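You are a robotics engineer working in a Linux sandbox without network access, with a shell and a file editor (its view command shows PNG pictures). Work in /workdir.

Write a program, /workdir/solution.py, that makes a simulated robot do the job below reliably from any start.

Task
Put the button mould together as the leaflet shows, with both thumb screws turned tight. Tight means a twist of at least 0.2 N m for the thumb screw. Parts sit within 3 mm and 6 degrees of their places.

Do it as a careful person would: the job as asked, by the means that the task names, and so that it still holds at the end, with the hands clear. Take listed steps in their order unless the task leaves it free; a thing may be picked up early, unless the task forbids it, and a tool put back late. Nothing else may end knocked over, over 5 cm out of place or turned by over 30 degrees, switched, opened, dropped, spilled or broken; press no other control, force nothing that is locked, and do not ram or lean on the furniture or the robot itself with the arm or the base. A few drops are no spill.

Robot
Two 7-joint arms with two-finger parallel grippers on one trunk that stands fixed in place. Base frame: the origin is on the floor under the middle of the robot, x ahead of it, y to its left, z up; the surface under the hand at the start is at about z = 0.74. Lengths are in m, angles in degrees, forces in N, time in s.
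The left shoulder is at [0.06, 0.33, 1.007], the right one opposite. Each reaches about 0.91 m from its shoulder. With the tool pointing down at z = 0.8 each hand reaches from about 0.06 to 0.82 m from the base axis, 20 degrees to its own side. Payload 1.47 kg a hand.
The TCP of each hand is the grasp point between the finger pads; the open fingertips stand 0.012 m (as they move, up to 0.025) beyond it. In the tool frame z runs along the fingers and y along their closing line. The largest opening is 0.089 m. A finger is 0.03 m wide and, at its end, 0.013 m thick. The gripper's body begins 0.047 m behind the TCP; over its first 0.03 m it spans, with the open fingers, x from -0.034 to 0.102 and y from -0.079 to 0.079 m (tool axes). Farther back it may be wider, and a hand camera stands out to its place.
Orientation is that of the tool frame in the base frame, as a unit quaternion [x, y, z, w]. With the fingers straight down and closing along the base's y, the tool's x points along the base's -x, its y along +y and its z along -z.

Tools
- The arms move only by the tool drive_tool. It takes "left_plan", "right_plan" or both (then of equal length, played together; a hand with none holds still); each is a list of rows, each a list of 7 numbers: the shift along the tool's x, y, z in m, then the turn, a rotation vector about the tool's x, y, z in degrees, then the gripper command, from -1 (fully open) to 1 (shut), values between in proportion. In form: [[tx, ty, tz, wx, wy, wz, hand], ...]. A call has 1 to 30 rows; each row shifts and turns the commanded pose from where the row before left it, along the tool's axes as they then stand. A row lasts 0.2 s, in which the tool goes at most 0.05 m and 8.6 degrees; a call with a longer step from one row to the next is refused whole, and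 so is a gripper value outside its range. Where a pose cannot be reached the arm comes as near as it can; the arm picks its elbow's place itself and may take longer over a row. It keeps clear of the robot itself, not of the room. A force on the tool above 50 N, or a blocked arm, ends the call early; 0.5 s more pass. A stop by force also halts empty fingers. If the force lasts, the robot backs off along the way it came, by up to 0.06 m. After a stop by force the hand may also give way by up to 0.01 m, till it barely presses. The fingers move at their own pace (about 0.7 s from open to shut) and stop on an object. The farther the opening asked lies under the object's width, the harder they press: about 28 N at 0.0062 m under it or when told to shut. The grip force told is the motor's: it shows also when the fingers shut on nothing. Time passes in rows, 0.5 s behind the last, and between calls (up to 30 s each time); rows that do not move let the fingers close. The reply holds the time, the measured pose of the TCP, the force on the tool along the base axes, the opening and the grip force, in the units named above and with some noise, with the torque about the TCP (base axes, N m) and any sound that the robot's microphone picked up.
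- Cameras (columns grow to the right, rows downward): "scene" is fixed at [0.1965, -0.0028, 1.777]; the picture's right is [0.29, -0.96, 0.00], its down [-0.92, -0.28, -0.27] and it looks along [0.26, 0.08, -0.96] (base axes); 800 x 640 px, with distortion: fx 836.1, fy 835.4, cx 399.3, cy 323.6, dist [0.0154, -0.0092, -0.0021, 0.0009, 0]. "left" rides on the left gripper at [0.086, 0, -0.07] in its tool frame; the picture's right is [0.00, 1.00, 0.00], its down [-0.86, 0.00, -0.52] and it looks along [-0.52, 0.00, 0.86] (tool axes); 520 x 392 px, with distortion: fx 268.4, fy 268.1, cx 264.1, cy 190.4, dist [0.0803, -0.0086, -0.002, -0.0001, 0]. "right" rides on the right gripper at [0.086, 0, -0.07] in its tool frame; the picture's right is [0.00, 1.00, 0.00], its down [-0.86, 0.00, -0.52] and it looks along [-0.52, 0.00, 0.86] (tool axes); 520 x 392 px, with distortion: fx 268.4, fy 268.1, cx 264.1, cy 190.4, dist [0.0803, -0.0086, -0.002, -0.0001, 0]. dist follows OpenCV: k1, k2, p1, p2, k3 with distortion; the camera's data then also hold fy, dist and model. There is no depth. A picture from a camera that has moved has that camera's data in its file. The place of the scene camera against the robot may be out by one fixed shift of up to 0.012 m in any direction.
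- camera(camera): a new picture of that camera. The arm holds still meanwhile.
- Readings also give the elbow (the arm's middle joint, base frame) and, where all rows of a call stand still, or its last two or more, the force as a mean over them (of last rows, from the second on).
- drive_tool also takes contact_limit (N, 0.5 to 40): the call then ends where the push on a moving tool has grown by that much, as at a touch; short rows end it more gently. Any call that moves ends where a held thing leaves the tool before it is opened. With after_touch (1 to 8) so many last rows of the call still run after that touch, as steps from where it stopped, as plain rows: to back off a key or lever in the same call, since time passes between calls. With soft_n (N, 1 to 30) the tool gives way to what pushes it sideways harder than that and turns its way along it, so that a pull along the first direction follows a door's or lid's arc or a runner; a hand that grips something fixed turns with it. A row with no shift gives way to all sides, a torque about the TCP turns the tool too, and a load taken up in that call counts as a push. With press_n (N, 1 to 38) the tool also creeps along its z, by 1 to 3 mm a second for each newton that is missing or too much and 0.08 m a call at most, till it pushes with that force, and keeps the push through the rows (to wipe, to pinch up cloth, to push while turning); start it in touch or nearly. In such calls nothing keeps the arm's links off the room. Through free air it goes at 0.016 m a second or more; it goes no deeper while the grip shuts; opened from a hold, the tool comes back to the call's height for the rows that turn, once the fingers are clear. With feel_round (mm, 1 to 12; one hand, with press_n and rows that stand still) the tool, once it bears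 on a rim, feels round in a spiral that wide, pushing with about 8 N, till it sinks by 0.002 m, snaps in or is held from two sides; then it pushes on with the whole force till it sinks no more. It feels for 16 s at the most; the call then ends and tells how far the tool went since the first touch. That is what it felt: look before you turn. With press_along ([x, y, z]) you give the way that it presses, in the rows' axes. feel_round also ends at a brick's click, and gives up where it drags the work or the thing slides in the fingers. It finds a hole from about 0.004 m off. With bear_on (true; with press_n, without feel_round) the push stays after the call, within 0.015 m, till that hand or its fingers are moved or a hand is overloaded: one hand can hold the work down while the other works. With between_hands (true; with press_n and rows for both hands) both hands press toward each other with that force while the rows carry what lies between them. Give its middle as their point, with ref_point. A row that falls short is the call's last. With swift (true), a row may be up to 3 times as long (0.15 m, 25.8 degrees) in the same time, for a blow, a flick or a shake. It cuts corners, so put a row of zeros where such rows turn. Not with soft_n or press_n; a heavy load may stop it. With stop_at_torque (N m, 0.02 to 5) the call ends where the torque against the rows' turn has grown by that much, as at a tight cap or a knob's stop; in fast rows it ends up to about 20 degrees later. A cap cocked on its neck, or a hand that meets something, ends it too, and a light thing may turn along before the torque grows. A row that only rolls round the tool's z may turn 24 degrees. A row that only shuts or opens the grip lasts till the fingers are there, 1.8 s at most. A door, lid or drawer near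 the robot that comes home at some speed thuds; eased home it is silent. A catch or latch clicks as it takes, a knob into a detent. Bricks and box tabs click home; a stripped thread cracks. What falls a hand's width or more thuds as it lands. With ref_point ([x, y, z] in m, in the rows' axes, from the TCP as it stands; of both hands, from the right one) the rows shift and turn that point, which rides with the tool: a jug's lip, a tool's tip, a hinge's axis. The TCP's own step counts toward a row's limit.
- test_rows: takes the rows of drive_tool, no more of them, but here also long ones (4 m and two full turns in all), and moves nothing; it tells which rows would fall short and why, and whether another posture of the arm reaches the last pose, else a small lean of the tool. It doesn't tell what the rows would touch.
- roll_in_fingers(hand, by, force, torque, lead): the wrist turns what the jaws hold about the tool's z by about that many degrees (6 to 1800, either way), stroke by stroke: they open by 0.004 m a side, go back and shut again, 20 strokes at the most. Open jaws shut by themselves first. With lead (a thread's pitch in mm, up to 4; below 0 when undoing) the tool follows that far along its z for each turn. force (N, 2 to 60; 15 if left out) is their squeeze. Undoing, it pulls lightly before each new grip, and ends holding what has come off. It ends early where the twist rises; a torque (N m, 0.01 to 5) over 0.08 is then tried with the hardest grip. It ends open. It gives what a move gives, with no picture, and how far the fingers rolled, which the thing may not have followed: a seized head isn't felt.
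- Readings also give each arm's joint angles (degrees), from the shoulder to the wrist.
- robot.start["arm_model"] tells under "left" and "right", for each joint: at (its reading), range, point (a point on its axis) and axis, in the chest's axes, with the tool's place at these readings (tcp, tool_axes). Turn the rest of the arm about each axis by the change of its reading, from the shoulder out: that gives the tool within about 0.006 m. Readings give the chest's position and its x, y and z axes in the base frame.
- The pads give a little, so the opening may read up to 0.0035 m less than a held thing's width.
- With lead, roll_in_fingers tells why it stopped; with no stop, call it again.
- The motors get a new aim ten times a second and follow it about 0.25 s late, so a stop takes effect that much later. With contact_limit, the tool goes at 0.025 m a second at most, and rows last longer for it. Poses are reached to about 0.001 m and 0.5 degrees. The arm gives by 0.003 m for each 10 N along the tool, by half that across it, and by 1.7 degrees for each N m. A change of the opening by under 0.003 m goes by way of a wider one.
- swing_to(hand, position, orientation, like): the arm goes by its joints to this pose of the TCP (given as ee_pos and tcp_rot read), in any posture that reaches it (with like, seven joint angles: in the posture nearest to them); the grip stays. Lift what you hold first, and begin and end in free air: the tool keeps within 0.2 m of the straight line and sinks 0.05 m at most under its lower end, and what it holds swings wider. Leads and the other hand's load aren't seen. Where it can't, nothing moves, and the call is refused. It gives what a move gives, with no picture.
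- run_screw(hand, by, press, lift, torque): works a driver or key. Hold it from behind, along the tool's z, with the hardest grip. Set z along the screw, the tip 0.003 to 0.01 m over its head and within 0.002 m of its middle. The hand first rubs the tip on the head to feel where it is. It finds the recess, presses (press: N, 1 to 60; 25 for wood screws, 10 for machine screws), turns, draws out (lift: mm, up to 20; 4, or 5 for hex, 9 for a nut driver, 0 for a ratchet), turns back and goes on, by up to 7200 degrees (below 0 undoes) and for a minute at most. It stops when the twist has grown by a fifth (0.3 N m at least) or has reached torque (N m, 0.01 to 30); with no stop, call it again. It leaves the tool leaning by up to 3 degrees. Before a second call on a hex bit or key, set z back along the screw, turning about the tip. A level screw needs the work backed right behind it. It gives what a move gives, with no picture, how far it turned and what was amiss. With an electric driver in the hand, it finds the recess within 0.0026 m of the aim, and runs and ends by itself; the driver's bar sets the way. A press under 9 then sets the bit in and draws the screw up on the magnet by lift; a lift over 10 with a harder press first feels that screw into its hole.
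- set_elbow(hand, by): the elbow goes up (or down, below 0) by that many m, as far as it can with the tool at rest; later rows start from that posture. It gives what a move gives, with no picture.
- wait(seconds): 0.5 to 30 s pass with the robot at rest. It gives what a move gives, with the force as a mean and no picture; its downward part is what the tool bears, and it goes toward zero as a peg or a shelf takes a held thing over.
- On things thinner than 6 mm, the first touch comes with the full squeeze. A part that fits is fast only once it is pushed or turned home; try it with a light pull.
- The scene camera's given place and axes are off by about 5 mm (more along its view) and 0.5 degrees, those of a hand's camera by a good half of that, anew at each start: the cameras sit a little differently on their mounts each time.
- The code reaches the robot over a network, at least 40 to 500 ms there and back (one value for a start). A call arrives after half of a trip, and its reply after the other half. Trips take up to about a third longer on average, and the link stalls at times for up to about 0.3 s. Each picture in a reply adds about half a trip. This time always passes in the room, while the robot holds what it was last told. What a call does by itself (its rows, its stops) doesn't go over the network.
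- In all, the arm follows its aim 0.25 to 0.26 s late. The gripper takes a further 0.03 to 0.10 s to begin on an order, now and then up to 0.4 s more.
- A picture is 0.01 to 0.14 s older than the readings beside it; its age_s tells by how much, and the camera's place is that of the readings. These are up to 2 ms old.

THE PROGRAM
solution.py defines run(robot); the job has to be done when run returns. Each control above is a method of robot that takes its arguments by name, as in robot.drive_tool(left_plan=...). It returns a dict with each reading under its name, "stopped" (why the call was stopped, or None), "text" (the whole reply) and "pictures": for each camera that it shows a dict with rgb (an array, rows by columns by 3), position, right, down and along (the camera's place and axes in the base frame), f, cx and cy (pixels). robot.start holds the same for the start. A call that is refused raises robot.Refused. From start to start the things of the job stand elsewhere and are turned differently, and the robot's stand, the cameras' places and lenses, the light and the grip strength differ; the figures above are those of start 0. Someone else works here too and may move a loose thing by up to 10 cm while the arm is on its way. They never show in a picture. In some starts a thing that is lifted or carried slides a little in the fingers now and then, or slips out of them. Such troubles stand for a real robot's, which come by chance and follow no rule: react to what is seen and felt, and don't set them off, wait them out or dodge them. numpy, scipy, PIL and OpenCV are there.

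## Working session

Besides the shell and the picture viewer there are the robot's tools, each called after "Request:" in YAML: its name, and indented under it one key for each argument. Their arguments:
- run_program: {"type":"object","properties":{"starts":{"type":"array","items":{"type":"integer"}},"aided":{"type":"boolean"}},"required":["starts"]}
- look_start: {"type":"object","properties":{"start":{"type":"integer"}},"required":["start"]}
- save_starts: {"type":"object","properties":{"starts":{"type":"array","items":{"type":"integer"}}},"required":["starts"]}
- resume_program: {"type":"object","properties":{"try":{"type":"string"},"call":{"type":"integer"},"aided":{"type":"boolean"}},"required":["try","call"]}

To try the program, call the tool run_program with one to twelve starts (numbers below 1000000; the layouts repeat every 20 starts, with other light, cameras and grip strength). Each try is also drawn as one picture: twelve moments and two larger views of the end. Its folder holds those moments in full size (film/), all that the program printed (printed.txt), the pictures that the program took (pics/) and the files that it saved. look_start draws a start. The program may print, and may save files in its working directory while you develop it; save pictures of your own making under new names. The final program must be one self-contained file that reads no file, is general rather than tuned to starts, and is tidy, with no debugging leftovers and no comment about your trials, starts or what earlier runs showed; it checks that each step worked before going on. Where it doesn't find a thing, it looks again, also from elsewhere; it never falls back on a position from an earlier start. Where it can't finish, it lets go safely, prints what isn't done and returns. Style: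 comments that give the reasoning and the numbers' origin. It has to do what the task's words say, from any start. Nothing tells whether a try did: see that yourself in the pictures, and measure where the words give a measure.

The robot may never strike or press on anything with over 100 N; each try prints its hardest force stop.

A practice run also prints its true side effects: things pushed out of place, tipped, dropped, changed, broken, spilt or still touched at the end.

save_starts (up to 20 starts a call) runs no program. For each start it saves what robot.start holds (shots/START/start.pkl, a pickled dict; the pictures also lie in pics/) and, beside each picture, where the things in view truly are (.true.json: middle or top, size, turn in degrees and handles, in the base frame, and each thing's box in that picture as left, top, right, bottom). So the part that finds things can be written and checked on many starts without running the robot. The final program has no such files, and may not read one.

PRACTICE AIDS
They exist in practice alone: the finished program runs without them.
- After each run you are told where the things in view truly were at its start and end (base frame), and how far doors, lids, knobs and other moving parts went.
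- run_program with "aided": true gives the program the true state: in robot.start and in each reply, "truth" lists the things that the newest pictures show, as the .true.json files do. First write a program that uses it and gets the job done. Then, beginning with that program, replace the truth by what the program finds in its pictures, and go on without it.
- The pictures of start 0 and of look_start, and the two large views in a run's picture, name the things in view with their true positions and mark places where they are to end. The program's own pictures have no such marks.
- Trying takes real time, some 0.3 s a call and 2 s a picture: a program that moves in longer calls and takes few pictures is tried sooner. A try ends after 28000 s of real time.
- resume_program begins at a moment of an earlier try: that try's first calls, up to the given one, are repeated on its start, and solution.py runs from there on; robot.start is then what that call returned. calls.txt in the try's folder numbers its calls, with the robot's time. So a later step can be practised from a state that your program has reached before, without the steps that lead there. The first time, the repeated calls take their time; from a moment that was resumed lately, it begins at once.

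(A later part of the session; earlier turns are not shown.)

View /workdir/tmp/m.png

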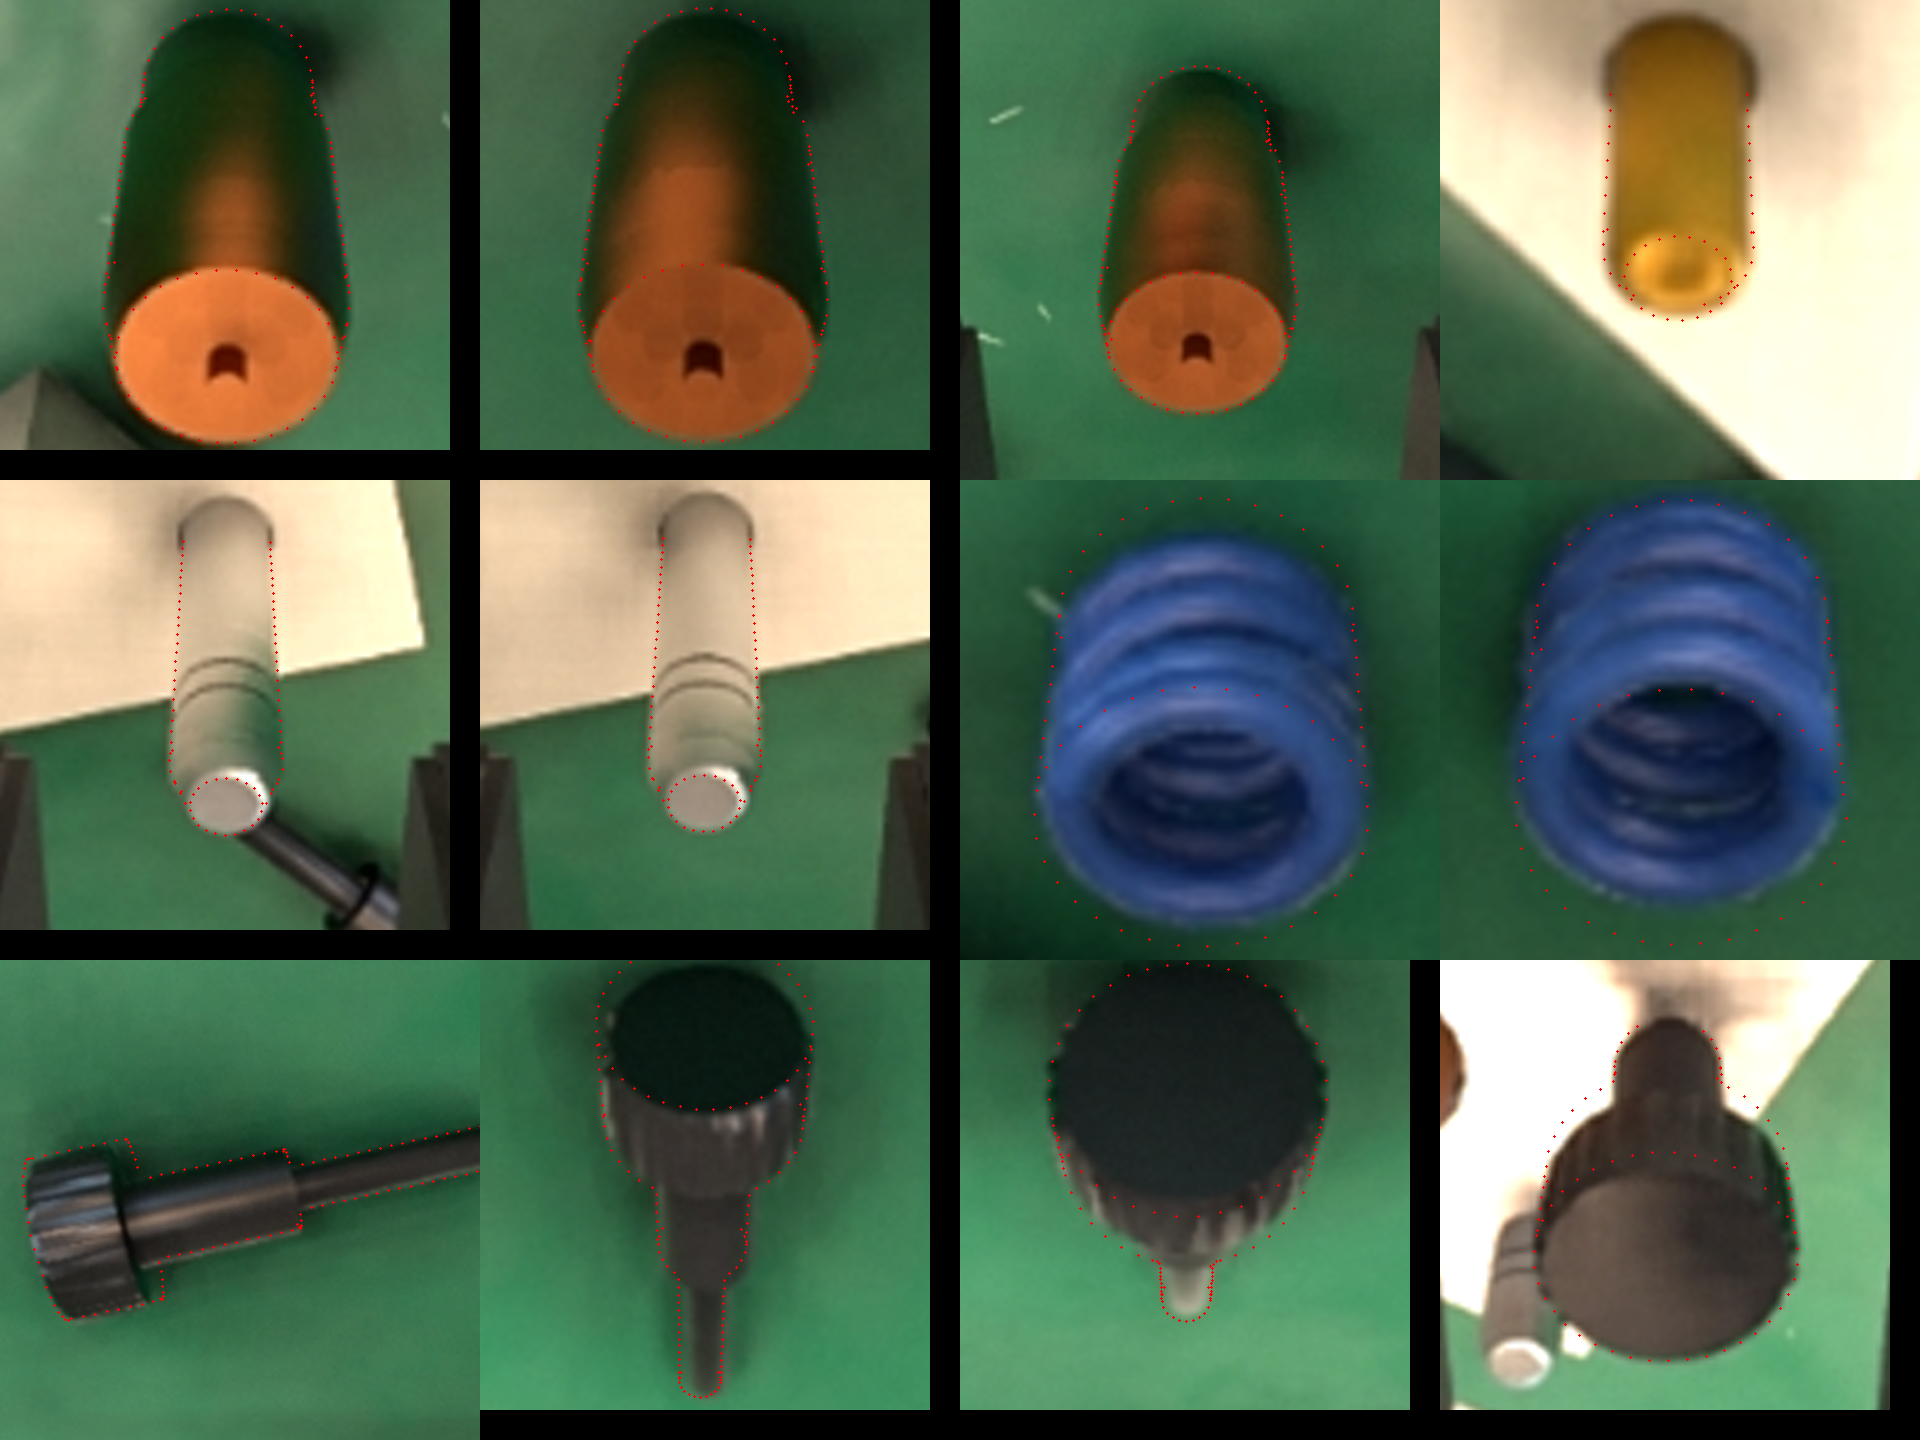

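```bash
cd /workdir && ls -la . src tmp runs && cat src/a_base.py src/b_things.py src/c_arm.py
```

```text
.:
total 120
drwxr-xr-x  8 agent agent  4096 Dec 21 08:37 .
drwxr-xr-x 22 root  root   4096 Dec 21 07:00 ..
-rw-r--r--  1 agent agent   404 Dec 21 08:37 build.py
-rw-r--r--  1 agent agent   458 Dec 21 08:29 dev_log.py
-rw-r--r--  1 agent agent   474 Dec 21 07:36 dev_truth.py
-rw-r--r--  1 agent agent  1651 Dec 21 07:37 fake.py
-rw-r--r--  1 agent agent  1393 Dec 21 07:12 geo0.py
-rw-r--r--  1 agent agent  2802 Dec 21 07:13 geo1.py
-rw-r--r--  1 agent agent   705 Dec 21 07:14 geo2.py
-rw-r--r--  1 agent agent  1829 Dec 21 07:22 kin0.py
-rw-r--r--  1 agent agent  1592 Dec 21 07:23 kin1.py
-rw-r--r--  1 agent agent   705 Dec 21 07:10 mont.py
drwxr-xr-x  2 agent agent  4096 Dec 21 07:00 pics
-rw-r--r--  1 agent agent  5902 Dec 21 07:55 probe_work.py
drwxr-xr-x 10 agent agent  4096 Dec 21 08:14 runs
drwxr-xr-x 42 agent agent  4096 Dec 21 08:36 shots
-rw-r--r--  1 agent agent 36922 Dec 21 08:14 solution.py
drwxr-xr-x  2 agent agent  4096 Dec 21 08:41 src
drwxr-xr-x  3 agent agent  4096 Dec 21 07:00 start0
drwxr-xr-x  2 agent agent  4096 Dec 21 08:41 tmp

runs:
total 40
drwxr-xr-x 10 agent agent 4096 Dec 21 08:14 .
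drwxr-xr-x  8 agent agent 4096 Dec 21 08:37 ..
drwxr-xr-x  4 agent agent 4096 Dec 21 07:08 002_start0
drwxr-xr-x  4 agent agent 4096 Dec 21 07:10 003_start0
drwxr-xr-x  4 agent agent 4096 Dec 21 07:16 004_start0
drwxr-xr-x  4 agent agent 4096 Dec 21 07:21 005_start0
drwxr-xr-x  4 agent agent 4096 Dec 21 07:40 006_start0
drwxr-xr-x  4 agent agent 4096 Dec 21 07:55 007_start0
drwxr-xr-x  4 agent agent 4096 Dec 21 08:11 008_start0
drwxr-xr-x  3 agent agent 4096 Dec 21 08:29 009_start0

src:
total 64
drwxr-xr-x 2 agent agent  4096 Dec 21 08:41 .
drwxr-xr-x 8 agent agent  4096 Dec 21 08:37 ..
-rw-r--r-- 1 agent agent  2513 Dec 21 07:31 a_base.py
-rw-r--r-- 1 agent agent  5454 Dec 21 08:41 b_things.py
-rw-r--r-- 1 agent agent  9298 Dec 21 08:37 c_arm.py
-rw-r--r-- 1 agent agent  7003 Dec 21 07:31 d_room.py
-rw-r--r-- 1 agent agent  5000 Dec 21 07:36 e_plan.py
-rw-r--r-- 1 agent agent 14891 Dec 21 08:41 f_view.py

tmp:
total 20460
drwxr-xr-x 2 agent agent    4096 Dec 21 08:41 .
drwxr-xr-x 8 agent agent    4096 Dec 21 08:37 ..
-rw-r--r-- 1 agent agent   44159 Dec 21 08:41 built.py
-rw-r--r-- 1 agent agent     176 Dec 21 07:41 corr.npy
-rw-r--r-- 1 agent agent 1518007 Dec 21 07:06 leaf.png
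-rw-r--r-- 1 agent agent 1991667 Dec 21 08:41 m.png
-rw-r--r-- 1 agent agent 2945530 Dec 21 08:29 m2.png
-rw-r--r-- 1 agent agent     327 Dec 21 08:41 mounts0.pkl
-rw-r--r-- 1 agent agent   36551 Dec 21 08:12 probe8.py
-rw-r--r-- 1 agent agent 2589699 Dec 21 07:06 sc0.png
-rw-r--r-- 1 agent agent 2611015 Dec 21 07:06 sc1.png
-rw-r--r-- 1 agent agent 2633719 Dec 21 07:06 sc2.png
-rw-r--r-- 1 agent agent 2616578 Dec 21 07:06 sc3.png
-rw-r--r-- 1 agent agent 2540253 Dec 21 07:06 sc4.png
-rw-r--r-- 1 agent agent    1833 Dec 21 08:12 t1.py
-rw-r--r-- 1 agent agent    1113 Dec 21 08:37 t2.py
-rw-r--r-- 1 agent agent    1701 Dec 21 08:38 t3.py
-rw-r--r-- 1 agent agent    2035 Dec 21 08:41 t4.py
-rw-r--r-- 1 agent agent    2001 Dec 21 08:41 t5.py
-rw-r--r-- 1 agent agent 1366474 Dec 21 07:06 z5.png
"""Assembles the button mould in the leaflet's order.

The base is fixed to the bench (step 1). Into it go the four cores (2), the locating pin (3) and
the four pillars (4); the springs go over the pillars (5), the stripper plate over all (6), and
the two thumb screws are turned tight (7).

Both hand cameras are first calibrated on the base's holes. Every part is then found in pictures,
gripped in a way that suits both its place and its seat, felt into the seat and checked there.
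Lengths are in m, forces in N; poses are 4 x 4 matrices in the robot's base frame.
"""
from dataclasses import dataclass
from itertools import product

import cv2
import numpy as np
from scipy.ndimage import gaussian_filter1d, map_coordinates
from scipy.optimize import least_squares
from scipy.spatial.transform import Rotation

X, Y, Z = np.eye(3)
BENCH = 0.74                    # the bench top, from the robot's data
SAFE = BENCH + 0.125            # what travels stays above this; the finished mould is 0.12 high


class Trouble(Exception):
    """A step did not work out; the text says what was seen or felt."""


# ---------------------------------------------------------------- poses

def unit(v):
    return v / np.linalg.norm(v, axis=-1, keepdims=True)


def shift(v):
    pose = np.eye(4)
    pose[:3, 3] = v
    return pose


def turn(axis, degrees):
    pose = np.eye(4)
    pose[:3, :3] = Rotation.from_rotvec(np.radians(degrees) * axis).as_matrix()
    return pose


def nudge(six):
    """The pose given by a shift and a rotation vector in radians."""
    pose = shift(six[:3])
    pose[:3, :3] = Rotation.from_rotvec(six[3:]).as_matrix()
    return pose


def carry(pose, points):
    """Points given in a pose's frame (or in each of a stack of poses), in the outer frame."""
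    return points @ np.swapaxes(pose[..., :3, :3], -1, -2) + pose[..., None, :3, 3]


def along(foot, axis):
    """The pose of a round thing: z is its axis, and y lies level."""
    level = np.cross(Z, axis)
    level = unit(level) if np.linalg.norm(level) > 1e-6 else Y
    pose = shift(foot)
    pose[:3, :3] = np.column_stack([np.cross(level, axis), level, axis])
    return pose


def lean_of(pose):
    """Degrees between a pose's z and the vertical."""
    return np.degrees(np.arccos(np.clip(pose[2, 2], -1, 1)))


def apart(a, b):
    """The level distance between two points."""
    return np.hypot(a[0] - b[0], a[1] - b[1])


inverse = np.linalg.inv
DOWN = turn(Y, 180)             # fingers straight down, closing along y


# ---------------------------------------------------------------- the things
# Sizes were measured in calibrated close-up pictures.

@dataclass(frozen=True, eq=False)
class Kind:
    """A round part. Heights count along its axis from the end that goes in first."""
    name: str
    count: int
    cue: str                    # its colour, see View.colour_cues
    profile: tuple              # (height, radius) from foot to top
    rims: tuple                 # the heights of the rims that show in its outline, its top face last
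    width: float                # its diameter where it is gripped
    tips: float                 # how far down the fingertips come when it stands
    pinch: float                # where it is pinched when it lies
    seat: float                 # the height of its foot over the base's face when it is home

    @property
    def length(self):
        return self.profile[-1][0]

    @property
    def face(self):
        return self.rims[-1]

    def radius(self, height):
        return np.interp(height, *np.transpose(self.profile))


CORE = Kind("core", 4, "copper",
            ((0, .0113), (.0007, .012), (.02, .012), (.0201, .0135), (.053, .0135), (.062, .0115),
             (.0621, .002), (.067, .002)), (.0007, .0201, .053, .062), .027, .029, .038, -.02)
PIN = Kind("locating pin", 1, "copper", ((0, .0044), (.0007, .005), (.059, .005), (.062, .0035)),
           (.0007, .059, .062), .01, .046, .048, -.02)
PILLAR = Kind("pillar", 4, "pale", ((0, .0054), (.0007, .006), (.069, .006), (.076, .0037)),
              (.0007, .069, .076), .012, .04, .052, -.02)
SPRING = Kind("spring", 4, "blue", ((0, .0105), (.022, .0105)), (0, .022), .021, .006, .011, 0.)
SCREW = Kind("thumb screw", 2, "black",
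             ((0, .0033), (.001, .0038), (.038, .0038), (.0381, .007), (.064, .007), (.0641, .014),
              (.08, .014)), (.001, .0381, .0641, .08), .028, .065, .072, -.008)
KINDS = (CORE, PIN, PILLAR, SPRING, SCREW)


@dataclass(frozen=True, eq=False)
class Block:
    """A flat thing with holes. Its pose is the middle of its top face, y along its length."""
    name: str
    half: tuple                 # half its width and length
    top: float                  # the face's height over the bench
    holes: tuple                # (x, y, radius)


CORE_HOLES = tuple(product((-.024, .024), (-.031, .031)))
PILLAR_HOLES = tuple(product((-.04, .04), (-.066, .066)))
SCREW_HOLES = ((0, -.066), (0, .066))
PIN_HOLES = ((-.044, 0),)
SEATS = {CORE: CORE_HOLES, PIN: PIN_HOLES, PILLAR: PILLAR_HOLES, SPRING: PILLAR_HOLES,
         SCREW: SCREW_HOLES}
RACK_PLACES = tuple((-.028, .047 * k) for k in (-1.5, -.5, .5, 1.5))


def mould_holes(*radii):
    groups = (CORE_HOLES, PILLAR_HOLES, SCREW_HOLES, PIN_HOLES)
    return tuple((x, y, radius) for group, radius in zip(groups, radii) for x, y in group)


BASE = Block("base", (.06, .085), .04, mould_holes(.0121, .00615, .004, .00515))
PLATE = Block("stripper plate", (.056, .082), .022, mould_holes(.014, .0065, .00455, .00575))
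RACK = Block("pillar rack", (.052, .095), .018, tuple((.028, y, .0125) for _, y in RACK_PLACES))
STAND = Block("pin block", (.02, .07), .04, ((0, -.05, .005), (0, .05, .005)))
EYE_TOP = .037                  # the lifting eye's top over the plate's face
EYE_WIDTH = .007                # the thickness of its ring
PLATE_THICKNESS = .008
PLATE_SEAT = SPRING.length + PLATE_THICKNESS    # the plate's face over the base's, when home
LEAFLET_HALF, LEAFLET_HEIGHT, LEAFLET_LEAN = .21, .28, 25   # it leans back by that many degrees


@dataclass(eq=False)
class Part:
    kind: Kind
    pose: np.ndarray            # at its foot, z along its axis
    score: float = 1.           # how well the picture agreed with it

    def at(self, height):
        return self.pose[:3, 3] + height * self.pose[:3, 2]

    @property
    def middle(self):
        return self.at(self.kind.length / 2)

    @property
    def stands(self):
        return lean_of(self.pose) < 25


def rings(kind, count, step=None):
    """Rings of points round a part, as an array of heights by angles by 3."""
    heights = np.array(kind.profile)[:, 0]
    if step:
        heights = np.union1d(heights, np.arange(0, kind.length, step))
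    angles = np.linspace(0, 2 * np.pi, count, endpoint=False)
    circle = np.column_stack([np.cos(angles), np.sin(angles), 0 * angles])
    return kind.radius(heights)[:, None, None] * circle + heights[:, None, None] * Z


def box_points(low, high, step):
    """Points on the top and the sides of a box."""
    ticks = [np.linspace(a, b, int((b - a) / step) + 2) for a, b in zip(low, high)]
    grid = np.stack(np.meshgrid(*ticks), -1).reshape(-1, 3)
    return grid[(np.isclose(grid[:, :2], low[:2]) | np.isclose(grid[:, :2], high[:2])).any(1)
                | np.isclose(grid[:, 2], high[2])]


def skin(thing):
    """Points on a thing's surface in its own frame, dense enough to stop a finger."""
    if isinstance(thing, Kind):
        return np.vstack([rings(thing, 16, .004).reshape(-1, 3), thing.length * Z])
    x, y = thing.half
    points = box_points((-x, -y, -thing.top), (x, y, 0), .005)
    if thing is BASE:           # its wider foot and the hose nipples at the back
        return np.vstack([points, box_points((-x, -y - .012, -.04), (x + .016, y + .012, -.015), .005)])
    if thing is PLATE:
        return np.vstack([points, box_points((-.014, -.004, 0), (.014, .004, EYE_TOP), .005)])
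    return points


# ---------------------------------------------------------------- the arms

WIDEST = 0.089                  # the largest opening
PAD = 0.015                     # half a finger's width


def tip_of(opening):
    """How far the fingertips stand beyond the TCP: they swing on 55 mm links (12 to 25 mm)."""
    return np.sqrt(.055 ** 2 - (opening / 2 - .009) ** 2) - .03


def hand_boxes(narrow, wide):
    """Boxes (low corner, high corner) in the tool frame that hold the hand at these openings."""
    tip, inner, outer = max(tip_of(narrow), tip_of(wide)), narrow / 2, wide / 2
    boxes = [((-.034, -.05, -.15), (.034, .05, -.047)),             # body
             ((.034, -.016, -.115), (.115, .016, -.06))]            # camera and its stalk
    for thick, start, end in ((.007, .012, 0), (.013, .052, .012), (.035, .11, .052)):
        boxes.append(((-PAD, inner, tip - start), (PAD, outer + thick, tip - end)))
        boxes.append(((-PAD, -outer - thick, tip - start), (PAD, -inner, tip - end)))
    return np.array(boxes)


def corners_of(boxes):
    return np.array([corner for box in boxes for corner in product(*box.T)])


class Arm:
    """One arm: its model, its latest readings and its simple moves."""

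    # Joint 3 is held at each of these while the rest is solved; that spans the elbow's freedom.
    ELBOW_TURNS = np.radians([-90, -60, -40, -25, -12, 0, 12, 25, 40, 60, 90])

    def __init__(self, robot, readings, side):
        self.robot, self.readings, self.side = robot, readings, side
        self.outward = 1 if side == "left" else -1          # the arms mirror each other
        model = robot.start["arm_model"][side]
        chest = shift(robot.start["chest position"])
        chest[:3, :3] = np.transpose(robot.start["chest axes"])
        self.zero = np.radians(model["at"])
        self.limits = np.radians(model["range"])
        self.points = carry(chest, np.array(model["point"]))
        self.axes = unit(np.array(model["axis"]) @ chest[:3, :3].T)
        tool = shift(model["tcp"])
        tool[:3, :3] = Rotation.from_matrix(np.transpose(model["tool_axes"])).as_matrix()
        self.tool = chest @ tool
        picture = robot.start["pictures"][side]
        camera = shift(picture["position"])
        camera[:3, :3] = Rotation.from_matrix(
            np.transpose([picture[axis] for axis in ("right", "down", "along")])).as_matrix()
        self.camera = inverse(self.pose) @ camera       # its given place in the tool frame
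        self.mount = np.zeros(6)        # where it truly sits against that
        self.aim = WIDEST               # the opening asked for
        self.load = np.zeros((0, 3))    # the outline of what it holds, in the tool frame

    # -- readings

    def read(self, name):
        return np.array(self.readings[f"{self.side}_{name}"], float)

    @property
    def pose(self):
        pose = shift(self.read("ee_pos"))
        pose[:3, :3] = Rotation.from_quat(self.read("tcp_rot")).as_matrix()
        return pose

    @property
    def joints(self):
        return np.radians(self.read("joint angles"))

    @property
    def opening(self):
        return float(self.read("opening"))

    # -- model; each takes a stack of postures

    def forward(self, joints):
        """The tool's poses, and a point on each joint's axis with its direction."""
        spin, slide = np.tile(np.eye(3), (len(joints), 1, 1)), np.zeros((len(joints), 3))
        points, axes = [], []
        for point, axis, angle in zip(self.points, self.axes, (joints - self.zero).T):
            points.append(spin @ point + slide)
            axes.append(spin @ axis)
            spin = spin @ Rotation.from_rotvec(angle[:, None] * axis).as_matrix()
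            slide = points[-1] - spin @ point
        moved = np.tile(np.eye(4), (len(joints), 1, 1))
        moved[:, :3, :3], moved[:, :3, 3] = spin, slide
        return moved @ self.tool, np.stack(points, 1), np.stack(axes, 1)

    def follow(self, joints, goals, rounds, free=np.ones(7)):
        """Least joint steps toward the goals, as drive_tool takes them; and which got there."""
        for _ in range(rounds):
            poses, points, axes = self.forward(joints)
            twist = Rotation.from_matrix(goals[:, :3, :3] @ np.swapaxes(poses[:, :3, :3], 1, 2))
            error = np.hstack([goals[:, :3, 3] - poses[:, :3, 3], twist.as_rotvec()])
            effect = np.dstack([np.cross(axes, poses[:, None, :3, 3] - points), axes]) * free[:, None]
            square = np.swapaxes(effect, 1, 2) @ effect + 1e-5 * np.eye(6)
            step = (effect @ np.linalg.solve(square, error[..., None]))[..., 0]
            joints = joints + step / np.maximum(1, abs(step).max(1, keepdims=True) / .4)
        return joints, abs(error).max(1) < 5e-4

    def postures(self, goals):
        """For each goal one posture per elbow turn, as one stack; and which reach their goal."""
        goals = np.repeat(goals, len(self.ELBOW_TURNS), 0)
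        wrist = goals[:, :3, 3] - .25 * goals[:, :3, 2] - self.points[0]
        joints = np.tile(np.radians([0., 0, 0, 120, 0, 60, 0]), (len(goals), 1))
        joints[:, 2] = np.resize(self.ELBOW_TURNS, len(goals))
        joints[:, 0] = -self.outward * np.arctan2(wrist[:, 1], wrist[:, 0]) - joints[:, 2]
        poses, _, axes = self.forward(joints)
        joints[:, 6] = np.arctan2((np.cross(poses[:, :3, 1], goals[:, :3, 1]) * axes[:, 6]).sum(1),
                                  (poses[:, :3, 1] * goals[:, :3, 1]).sum(1))
        joints, reached = self.follow(joints, goals, 14, np.array([1., 1, 0, 1, 1, 1, 1]))
        return (joints + np.pi) % (2 * np.pi) - np.pi, reached

    def within_limits(self, joints):
        """Off the joints' stops, and short of a stretched elbow (23 degrees), where it jerks."""
        spare = np.radians([6, 6, 6, 3, 6, 6, 8])
        inside = (joints > self.limits[:, 0] + spare) & (joints < self.limits[:, 1] - spare)
        return inside.all(1) & (joints[:, 3] > np.radians(45))

    def balls(self, joints):
        """Balls that cover the arm from the elbow to the gripper's body: centres and radii.

        Their places were fitted to the arm's outline in pictures. The elbow's housing and the
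        forearm's bow both stand out to the arm's own side.
        """
        poses, points, axes = self.forward(joints)
        elbow, wrist = points[:, 3], points[:, 5]
        hinge, bow = self.outward * axes[:, 3], self.outward * axes[:, 5]
        back = axes[:, 4] * np.sign(((elbow - wrist) * axes[:, 4]).sum(1, keepdims=True))
        balls = [(elbow, .05), (elbow + .07 * hinge, .05), (wrist + .3 * back + .045 * hinge, .052),
                 (wrist + .24 * back, .05), (wrist + .18 * back, .048),
                 (wrist + .13 * back + .03 * bow, .04), (wrist + .07 * back + .065 * bow, .036),
                 (wrist + .06 * bow, .046), (wrist, .046), (wrist - .04 * bow, .046)]
        balls += [(poses[:, :3, 3] - k * poses[:, :3, 2], .046) for k in (.28, .24, .2, .16)]
        return np.stack([centre for centre, _ in balls], 1), np.array([r for _, r in balls])

    # -- moves

    def call(self, control, **arguments):
        reply = getattr(self.robot, control)(**arguments)
        self.readings.update({name: value for name, value in reply.items()
                              if name.startswith(("left_", "right_"))})
        return reply

    def drive(self, steps, **options):
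        rows = [[*map(float, step), 1 - 2 * self.aim / WIDEST] for step in steps]
        return self.call("drive_tool", **{f"{self.side}_plan": rows}, **options)

    def line(self, goal, pace=.03, **options):
        """A straight move from the measured pose, `pace` per row. Tells why it stopped, if it did."""
        start = self.pose
        way = goal[:3, 3] - start[:3, 3]
        twist = Rotation.from_matrix(start[:3, :3].T @ goal[:3, :3]).as_rotvec(degrees=True)
        if np.linalg.norm(twist) < .25:     # the readings' last digit is 0.11 degrees
            twist = 0 * twist
        count = int(min(30, max(np.linalg.norm(way) / pace, np.linalg.norm(twist) / 8) + 1))
        spins = start[:3, :3] @ Rotation.from_rotvec(
            np.outer(np.arange(count) / count, twist), degrees=True).as_matrix()
        return self.drive([[*(way @ spin / count), *(twist / count)] for spin in spins],
                          **options)["stopped"]

    def settle(self, goal, within=.0006, tries=3):
        """Works off what a move left over. Small steps overshoot, so each takes only a share."""
        for _ in range(tries):
            error = goal[:3, 3] - self.pose[:3, 3]
            if np.hypot(*error[:2]) < within and abs(error[2]) < .0012:
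                return
            self.line(shift(-error * (.4 if np.linalg.norm(error) < .0015 else .15)) @ goal)

    def rise(self, height, pace=.03, **options):
        return self.line(shift(height * Z) @ self.pose, pace, **options)

    def fingers(self, opening):
        self.aim = opening
        self.drive([np.zeros(6)])
        return self.opening

    def swing(self, joints, goal):
        return self.call("swing_to", hand=self.side, position=goal[:3, 3].tolist(),
                         orientation=Rotation.from_matrix(goal[:3, :3]).as_quat().tolist(),
                         like=np.degrees(joints).tolist())["stopped"]
```

```bash
cd /workdir && cat src/d_room.py src/e_plan.py
```

```text
# ---------------------------------------------------------------- keeping clear

class Room:
    """What is known of the bench, and how much room a hand or an arm has there."""

    def __init__(self, arms):
        self.arms = arms
        self.blocks = {}                # the pose of each flat thing
        self.loose, self.fitted = [], []
        self.leaflet = None             # the middle of its lower edge, x pointing behind it
        self.front = .2                 # the bench's near edge
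        # Until the wall on the left is seen: the left arm's shoulder surely has room to turn.
        self.wall = .45

    def seat(self, kind, hole):
        return self.blocks[BASE] @ shift((*hole, kind.seat))

    def cloud(self, without=None):
        """Points on everything on the bench."""
        points = [carry(pose, skin(block)) for block, pose in self.blocks.items() if block is not without]
        points += [carry(part.pose, skin(part.kind)) for part in self.loose + self.fitted
                   if part is not without]
        return np.vstack(points)

    def gap_to_walls(self, points):
        """The distance of points from the wall and from the leaflet with all that is behind it."""
        gap = self.wall - points[..., 1]
        if self.leaflet is None:
            return gap
        x, y, z = np.moveaxis((points - self.leaflet[:3, 3]) @ self.leaflet[:3, :3], -1, 0)
        lean = np.radians(LEAFLET_LEAN)
        faces = [z * np.sin(lean) - x * np.cos(lean), abs(y) - LEAFLET_HALF, z - LEAFLET_HEIGHT]
        return np.minimum(gap, np.maximum.reduce(faces))

    def arm_gap(self, arm, joints, outline):
        """For each posture the least room of the arm, and of `outline` in its tool frame."""
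        centres, radii = arm.balls(joints)
        hand = carry(arm.forward(joints)[0], outline)
        points = np.concatenate([centres, hand], 1)
        radii = np.concatenate([radii, np.zeros(len(outline))])
        gap = self.gap_to_walls(points)
        # The trunk's mast stands just behind the robot's middle.
        gap = np.minimum(gap, np.hypot(points[..., 0] + .05, points[..., 1]) - .1)
        for other in self.arms:
            # Each arm stands on a column that widens at the shoulder.
            x, y, z = np.moveaxis(points - other.points[0], -1, 0)
            column = np.maximum(np.hypot(x, y) - np.where(z > -.1, .1, .07), z - .06)
            first = 7 if other is arm else 0            # its own elbow belongs there
            gap[:, first:] = np.minimum(gap, column)[:, first:]
            if other is not arm:
                theirs, sizes = other.balls(other.joints[None])
                theirs = np.vstack([theirs[0], carry(other.pose, -.05 * Z[None])])
                spans = np.linalg.norm(points[:, :, None] - theirs, axis=-1) - np.append(sizes, .12)
                gap = np.minimum(gap, spans.min(2) - .02)
        gap[:, :centres.shape[1]] = np.minimum(gap[:, :centres.shape[1]], centres[..., 2] - SAFE + .02)
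        return (gap - radii).min(1)

    def hand_gap(self, poses, boxes, cloud):
        """For each tool pose the least room between the hand and the things on the bench."""
        near = cloud[np.linalg.norm(cloud - poses[:, :3, 3].mean(0), axis=1) < .2]
        middles, halves = boxes.mean(1), np.diff(boxes, axis=1)[:, 0] / 2
        gaps = np.full(len(poses), .05)
        for k, pose in enumerate(poses):
            if len(near):
                beyond = abs(carry(inverse(pose), near)[:, None] - middles) - halves
                gaps[k] = min(.05, np.linalg.norm(np.maximum(beyond, 0), axis=2).min())
        # The bench itself is known to a fraction of a mm, so it gets 3 mm of credit.
        return np.minimum(gaps, carry(poses, corners_of(boxes))[..., 2].min(1) - BENCH + .003)

    def path_is_free(self, arm, postures):
        """Whether swings through these postures keep clear, or as clear as their ends are."""
        outline = np.vstack([corners_of(hand_boxes(arm.opening, arm.opening)), arm.load])
        path = np.vstack([np.linspace(a, b, int(abs(b - a).max() / .07) + 2)
                          for a, b in zip(postures, postures[1:])])
        gaps = self.arm_gap(arm, path, outline)
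        lowest = carry(arm.forward(path)[0], outline)[..., 2].min(1)
        return (gaps.min() > min(.012, gaps[0], gaps[-1]) - .002
                and lowest.min() > min(SAFE, lowest[0], lowest[-1]) - .008)

    def route(self, arm, goal):
        """Postures to swing through to a goal posture: straight, else by way of open air."""
        start = arm.joints
        if self.path_is_free(arm, [start, goal]):
            return [goal]
        ends = arm.forward(np.array([start, goal]))[0][:, :3, 3]
        high = max(BENCH + .25, ends[:, 2].max())
        spots = [(*ends.mean(0)[:2], high), (.45, .12 * arm.outward, high),
                 (.4, .2 * arm.outward, high + .08), (.5, 0, high + .08)]
        vias, reached = arm.postures(np.array([shift(spot) @ turn(Z, 180) @ DOWN for spot in spots]))
        vias = vias[reached & arm.within_limits(vias)]
        routes = []
        for via in vias:        # the wrist is turned on the way there, on the way on, or in between
            first, last = np.append(via[:6], start[6]), np.append(via[:6], goal[6])
            routes += [[(first + last) / 2], [first], [last], [first, last]]
        routes.sort(key=lambda route: len(route) * .5
                    + abs(np.diff([start, *route, goal], axis=0)).max(1).sum())
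        return next(([*route, goal] for route in routes
                     if self.path_is_free(arm, [start, *route, goal])), None)

    def stances(self, arm, lows, highs, outline, start):
        """Postures at the high poses from which the arm can also go straight to the low ones.

        Gives (cost, index of the pose, posture), best first. The cost counts the joints' way
        from `start`, a low elbow, a twisted wrist and want of room.
        """
        joints, good = arm.postures(highs)
        which = np.repeat(np.arange(len(highs)), len(arm.ELBOW_TURNS))
        good &= arm.within_limits(joints)
        joints, which = joints[good], which[good]
        if not len(joints):
            return []
        lower, good = joints, np.ones(len(joints), bool)
        gap = self.arm_gap(arm, joints, outline)
        for share in (.5, 1):
            lower, reached = arm.follow(lower, (highs + share * (lows - highs))[which], 5)
            good &= reached & arm.within_limits(lower)
            gap = np.minimum(gap, self.arm_gap(arm, lower, outline))
        good &= (gap > .008) & (abs(lower - joints).max(1) < 1)
        _, points, axes = arm.forward(lower)
        cost = (abs(joints - start) @ (.15, .1, .15, .1, .1, .1, .12) + 3 * axes[:, 3, 2] ** 2
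                + .3 * abs(lower[:, 4]) + .15 * abs(lower[:, 2]) + 60 * np.maximum(.03 - gap, 0)
                + 2 * np.maximum(np.radians(65) - lower[:, 3], 0))
        return [(cost[k], which[k], joints[k]) for k in np.argsort(cost) if good[k]]


# ---------------------------------------------------------------- choosing a grip

DEEP = .010                     # a standing part's axis crosses the pads this far from their tips
EVERY_WAY = np.arange(0, 360, 15)


@dataclass(eq=False)
class Reach:
    """One end of a carry: where the thing is, the tool's pose there and above, and the posture."""
    arm: Arm
    hold: np.ndarray            # the tool's pose in the thing's frame
    thing: np.ndarray
    high: np.ndarray
    joints: np.ndarray
    opening: float              # as wide as the neighbours allow
    cost: float

    @property
    def low(self):
        return self.thing @ self.hold


def standing_holds(kind):
    """Ways to hold an upright part, each with a penalty. The tool leans only to gain reach."""
    asides = (0, .006, -.006) if kind is PIN else (0,)      # the pin's seat is close to two cores
    for tilt, aside in product((0, 15, -15, 30, -30), asides):
        angle = np.radians(tilt)
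        height = kind.tips + DEEP * np.cos(angle) + PAD * abs(np.sin(angle))
        yield (abs(tilt) / 10 + 20 * abs(aside), shift(height * Z) @ turn(Y, tilt) @ DOWN
               @ shift((aside, 0, DEEP - tip_of(kind.width))))


def lying_holds(part, tilts):
    """Ways to hold a lying part with the tool at these angles to its axis, each with a penalty.

    The fingers' lowest corner stays 2 mm over the bench. The part's axis then cuts a chord from
    the pads; the chord's middle is put at the pinch, and a short chord holds badly.
    """
    kind = part.kind
    pad = np.array([(x, 0, tip_of(kind.width) - z)
                    for x, z in product(np.linspace(-PAD, PAD, 61), np.linspace(0, .03, 61))])
    for tilt, flip in product(tilts, (0, 180)):
        hold = shift(kind.pinch * Z) @ turn(Y, -tilt) @ DOWN @ turn(Z, flip)
        points = carry(hold, pad)
        lowest = points[carry(part.pose, points)[:, 2].argmin(), 0]
        depth = min(kind.width / 2 - .002, .011)
        chord = pad[abs(points[:, 0] - lowest + depth) < .0004]
        length = np.linalg.norm(np.ptp(chord, axis=0))
        yield (abs(tilt - 42) / 15 + 150 * max(0, .015 - length), hold @ shift(-chord.mean(0)))


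def best_reach(room, arm, thing, poses, hold, cloud, start, margins, lift):
    """The best of these poses of a thing at which to take or leave it with this hold.

    The hand comes straight down by at least `lift`, its fingers a margin wider than the thing on
    either side. It needs 1.5 mm of room, and less than 6 mm counts against a pose.
    """
    width = EYE_WIDTH if thing is PLATE else thing.width
    lows = poses @ hold
    shoulder = np.linalg.norm(lows[:, :3, 3] - .3 * lows[:, :3, 2] - arm.points[0], axis=1)
    poses, lows = poses[shoulder < .8], lows[shoulder < .8]
    if not len(poses):
        return None
    penalties, openings = np.full(len(lows), np.inf), np.zeros(len(lows))
    for rank, margin in enumerate(margins):
        todo = penalties > .4 * rank
        if todo.any():
            boxes = hand_boxes(width, width + 2 * margin)
            gaps = np.min([room.hand_gap(shift(up * Z) @ lows[todo], boxes, cloud)
                           for up in (0, .03)], axis=0)
            penalty = np.where(gaps > .0015, .4 * rank + 500 * np.maximum(.006 - gaps, 0), np.inf)
            openings[todo] = np.where(penalty < penalties[todo], width + 2 * margin, openings[todo])
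            penalties[todo] = np.minimum(penalty, penalties[todo])
    free = np.flatnonzero(penalties < np.inf)
    if not len(free):
        return None
    rise = max(lift, SAFE - poses[0, 2, 3] + (PLATE_THICKNESS if thing is PLATE else 0))
    highs = shift(rise * Z) @ lows[free]
    outline = corners_of(hand_boxes(width, width + 2 * margins[0]))
    found = [Reach(arm, hold, poses[free[k]], highs[k], joints, openings[free[k]],
                   cost + penalties[free[k]])
             for cost, k, joints in room.stances(arm, lows[free], highs, outline, start)]
    return min(found, key=lambda reach: reach.cost, default=None)


def spun(pose, angles=EVERY_WAY):
    """A pose turned about its own axis: a round part looks the same in each of these."""
    return np.array([pose @ turn(Z, angle) for angle in angles])


def plan_carry(room, thing, sources, targets, holds, cloud, arms):
    """The hand and the hold that suit both ends of a carry best: a Reach for each, or None."""
    best, least = None, np.inf
    for (penalty, hold), arm in product(sorted(holds, key=lambda hold: hold[0]), arms):
        if penalty + .5 > least:
            break
        take = best_reach(room, arm, thing, sources, hold, cloud, arm.joints, (.011, .007, .004), .1)
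        if take is None or penalty + take.cost > least:
            continue
        leave = best_reach(room, arm, thing, targets, hold, cloud, take.joints, (.004, .0025), .1)
        if leave is not None and penalty + take.cost + leave.cost < least:
            best, least = (take, leave), penalty + take.cost + leave.cost
    return best
```

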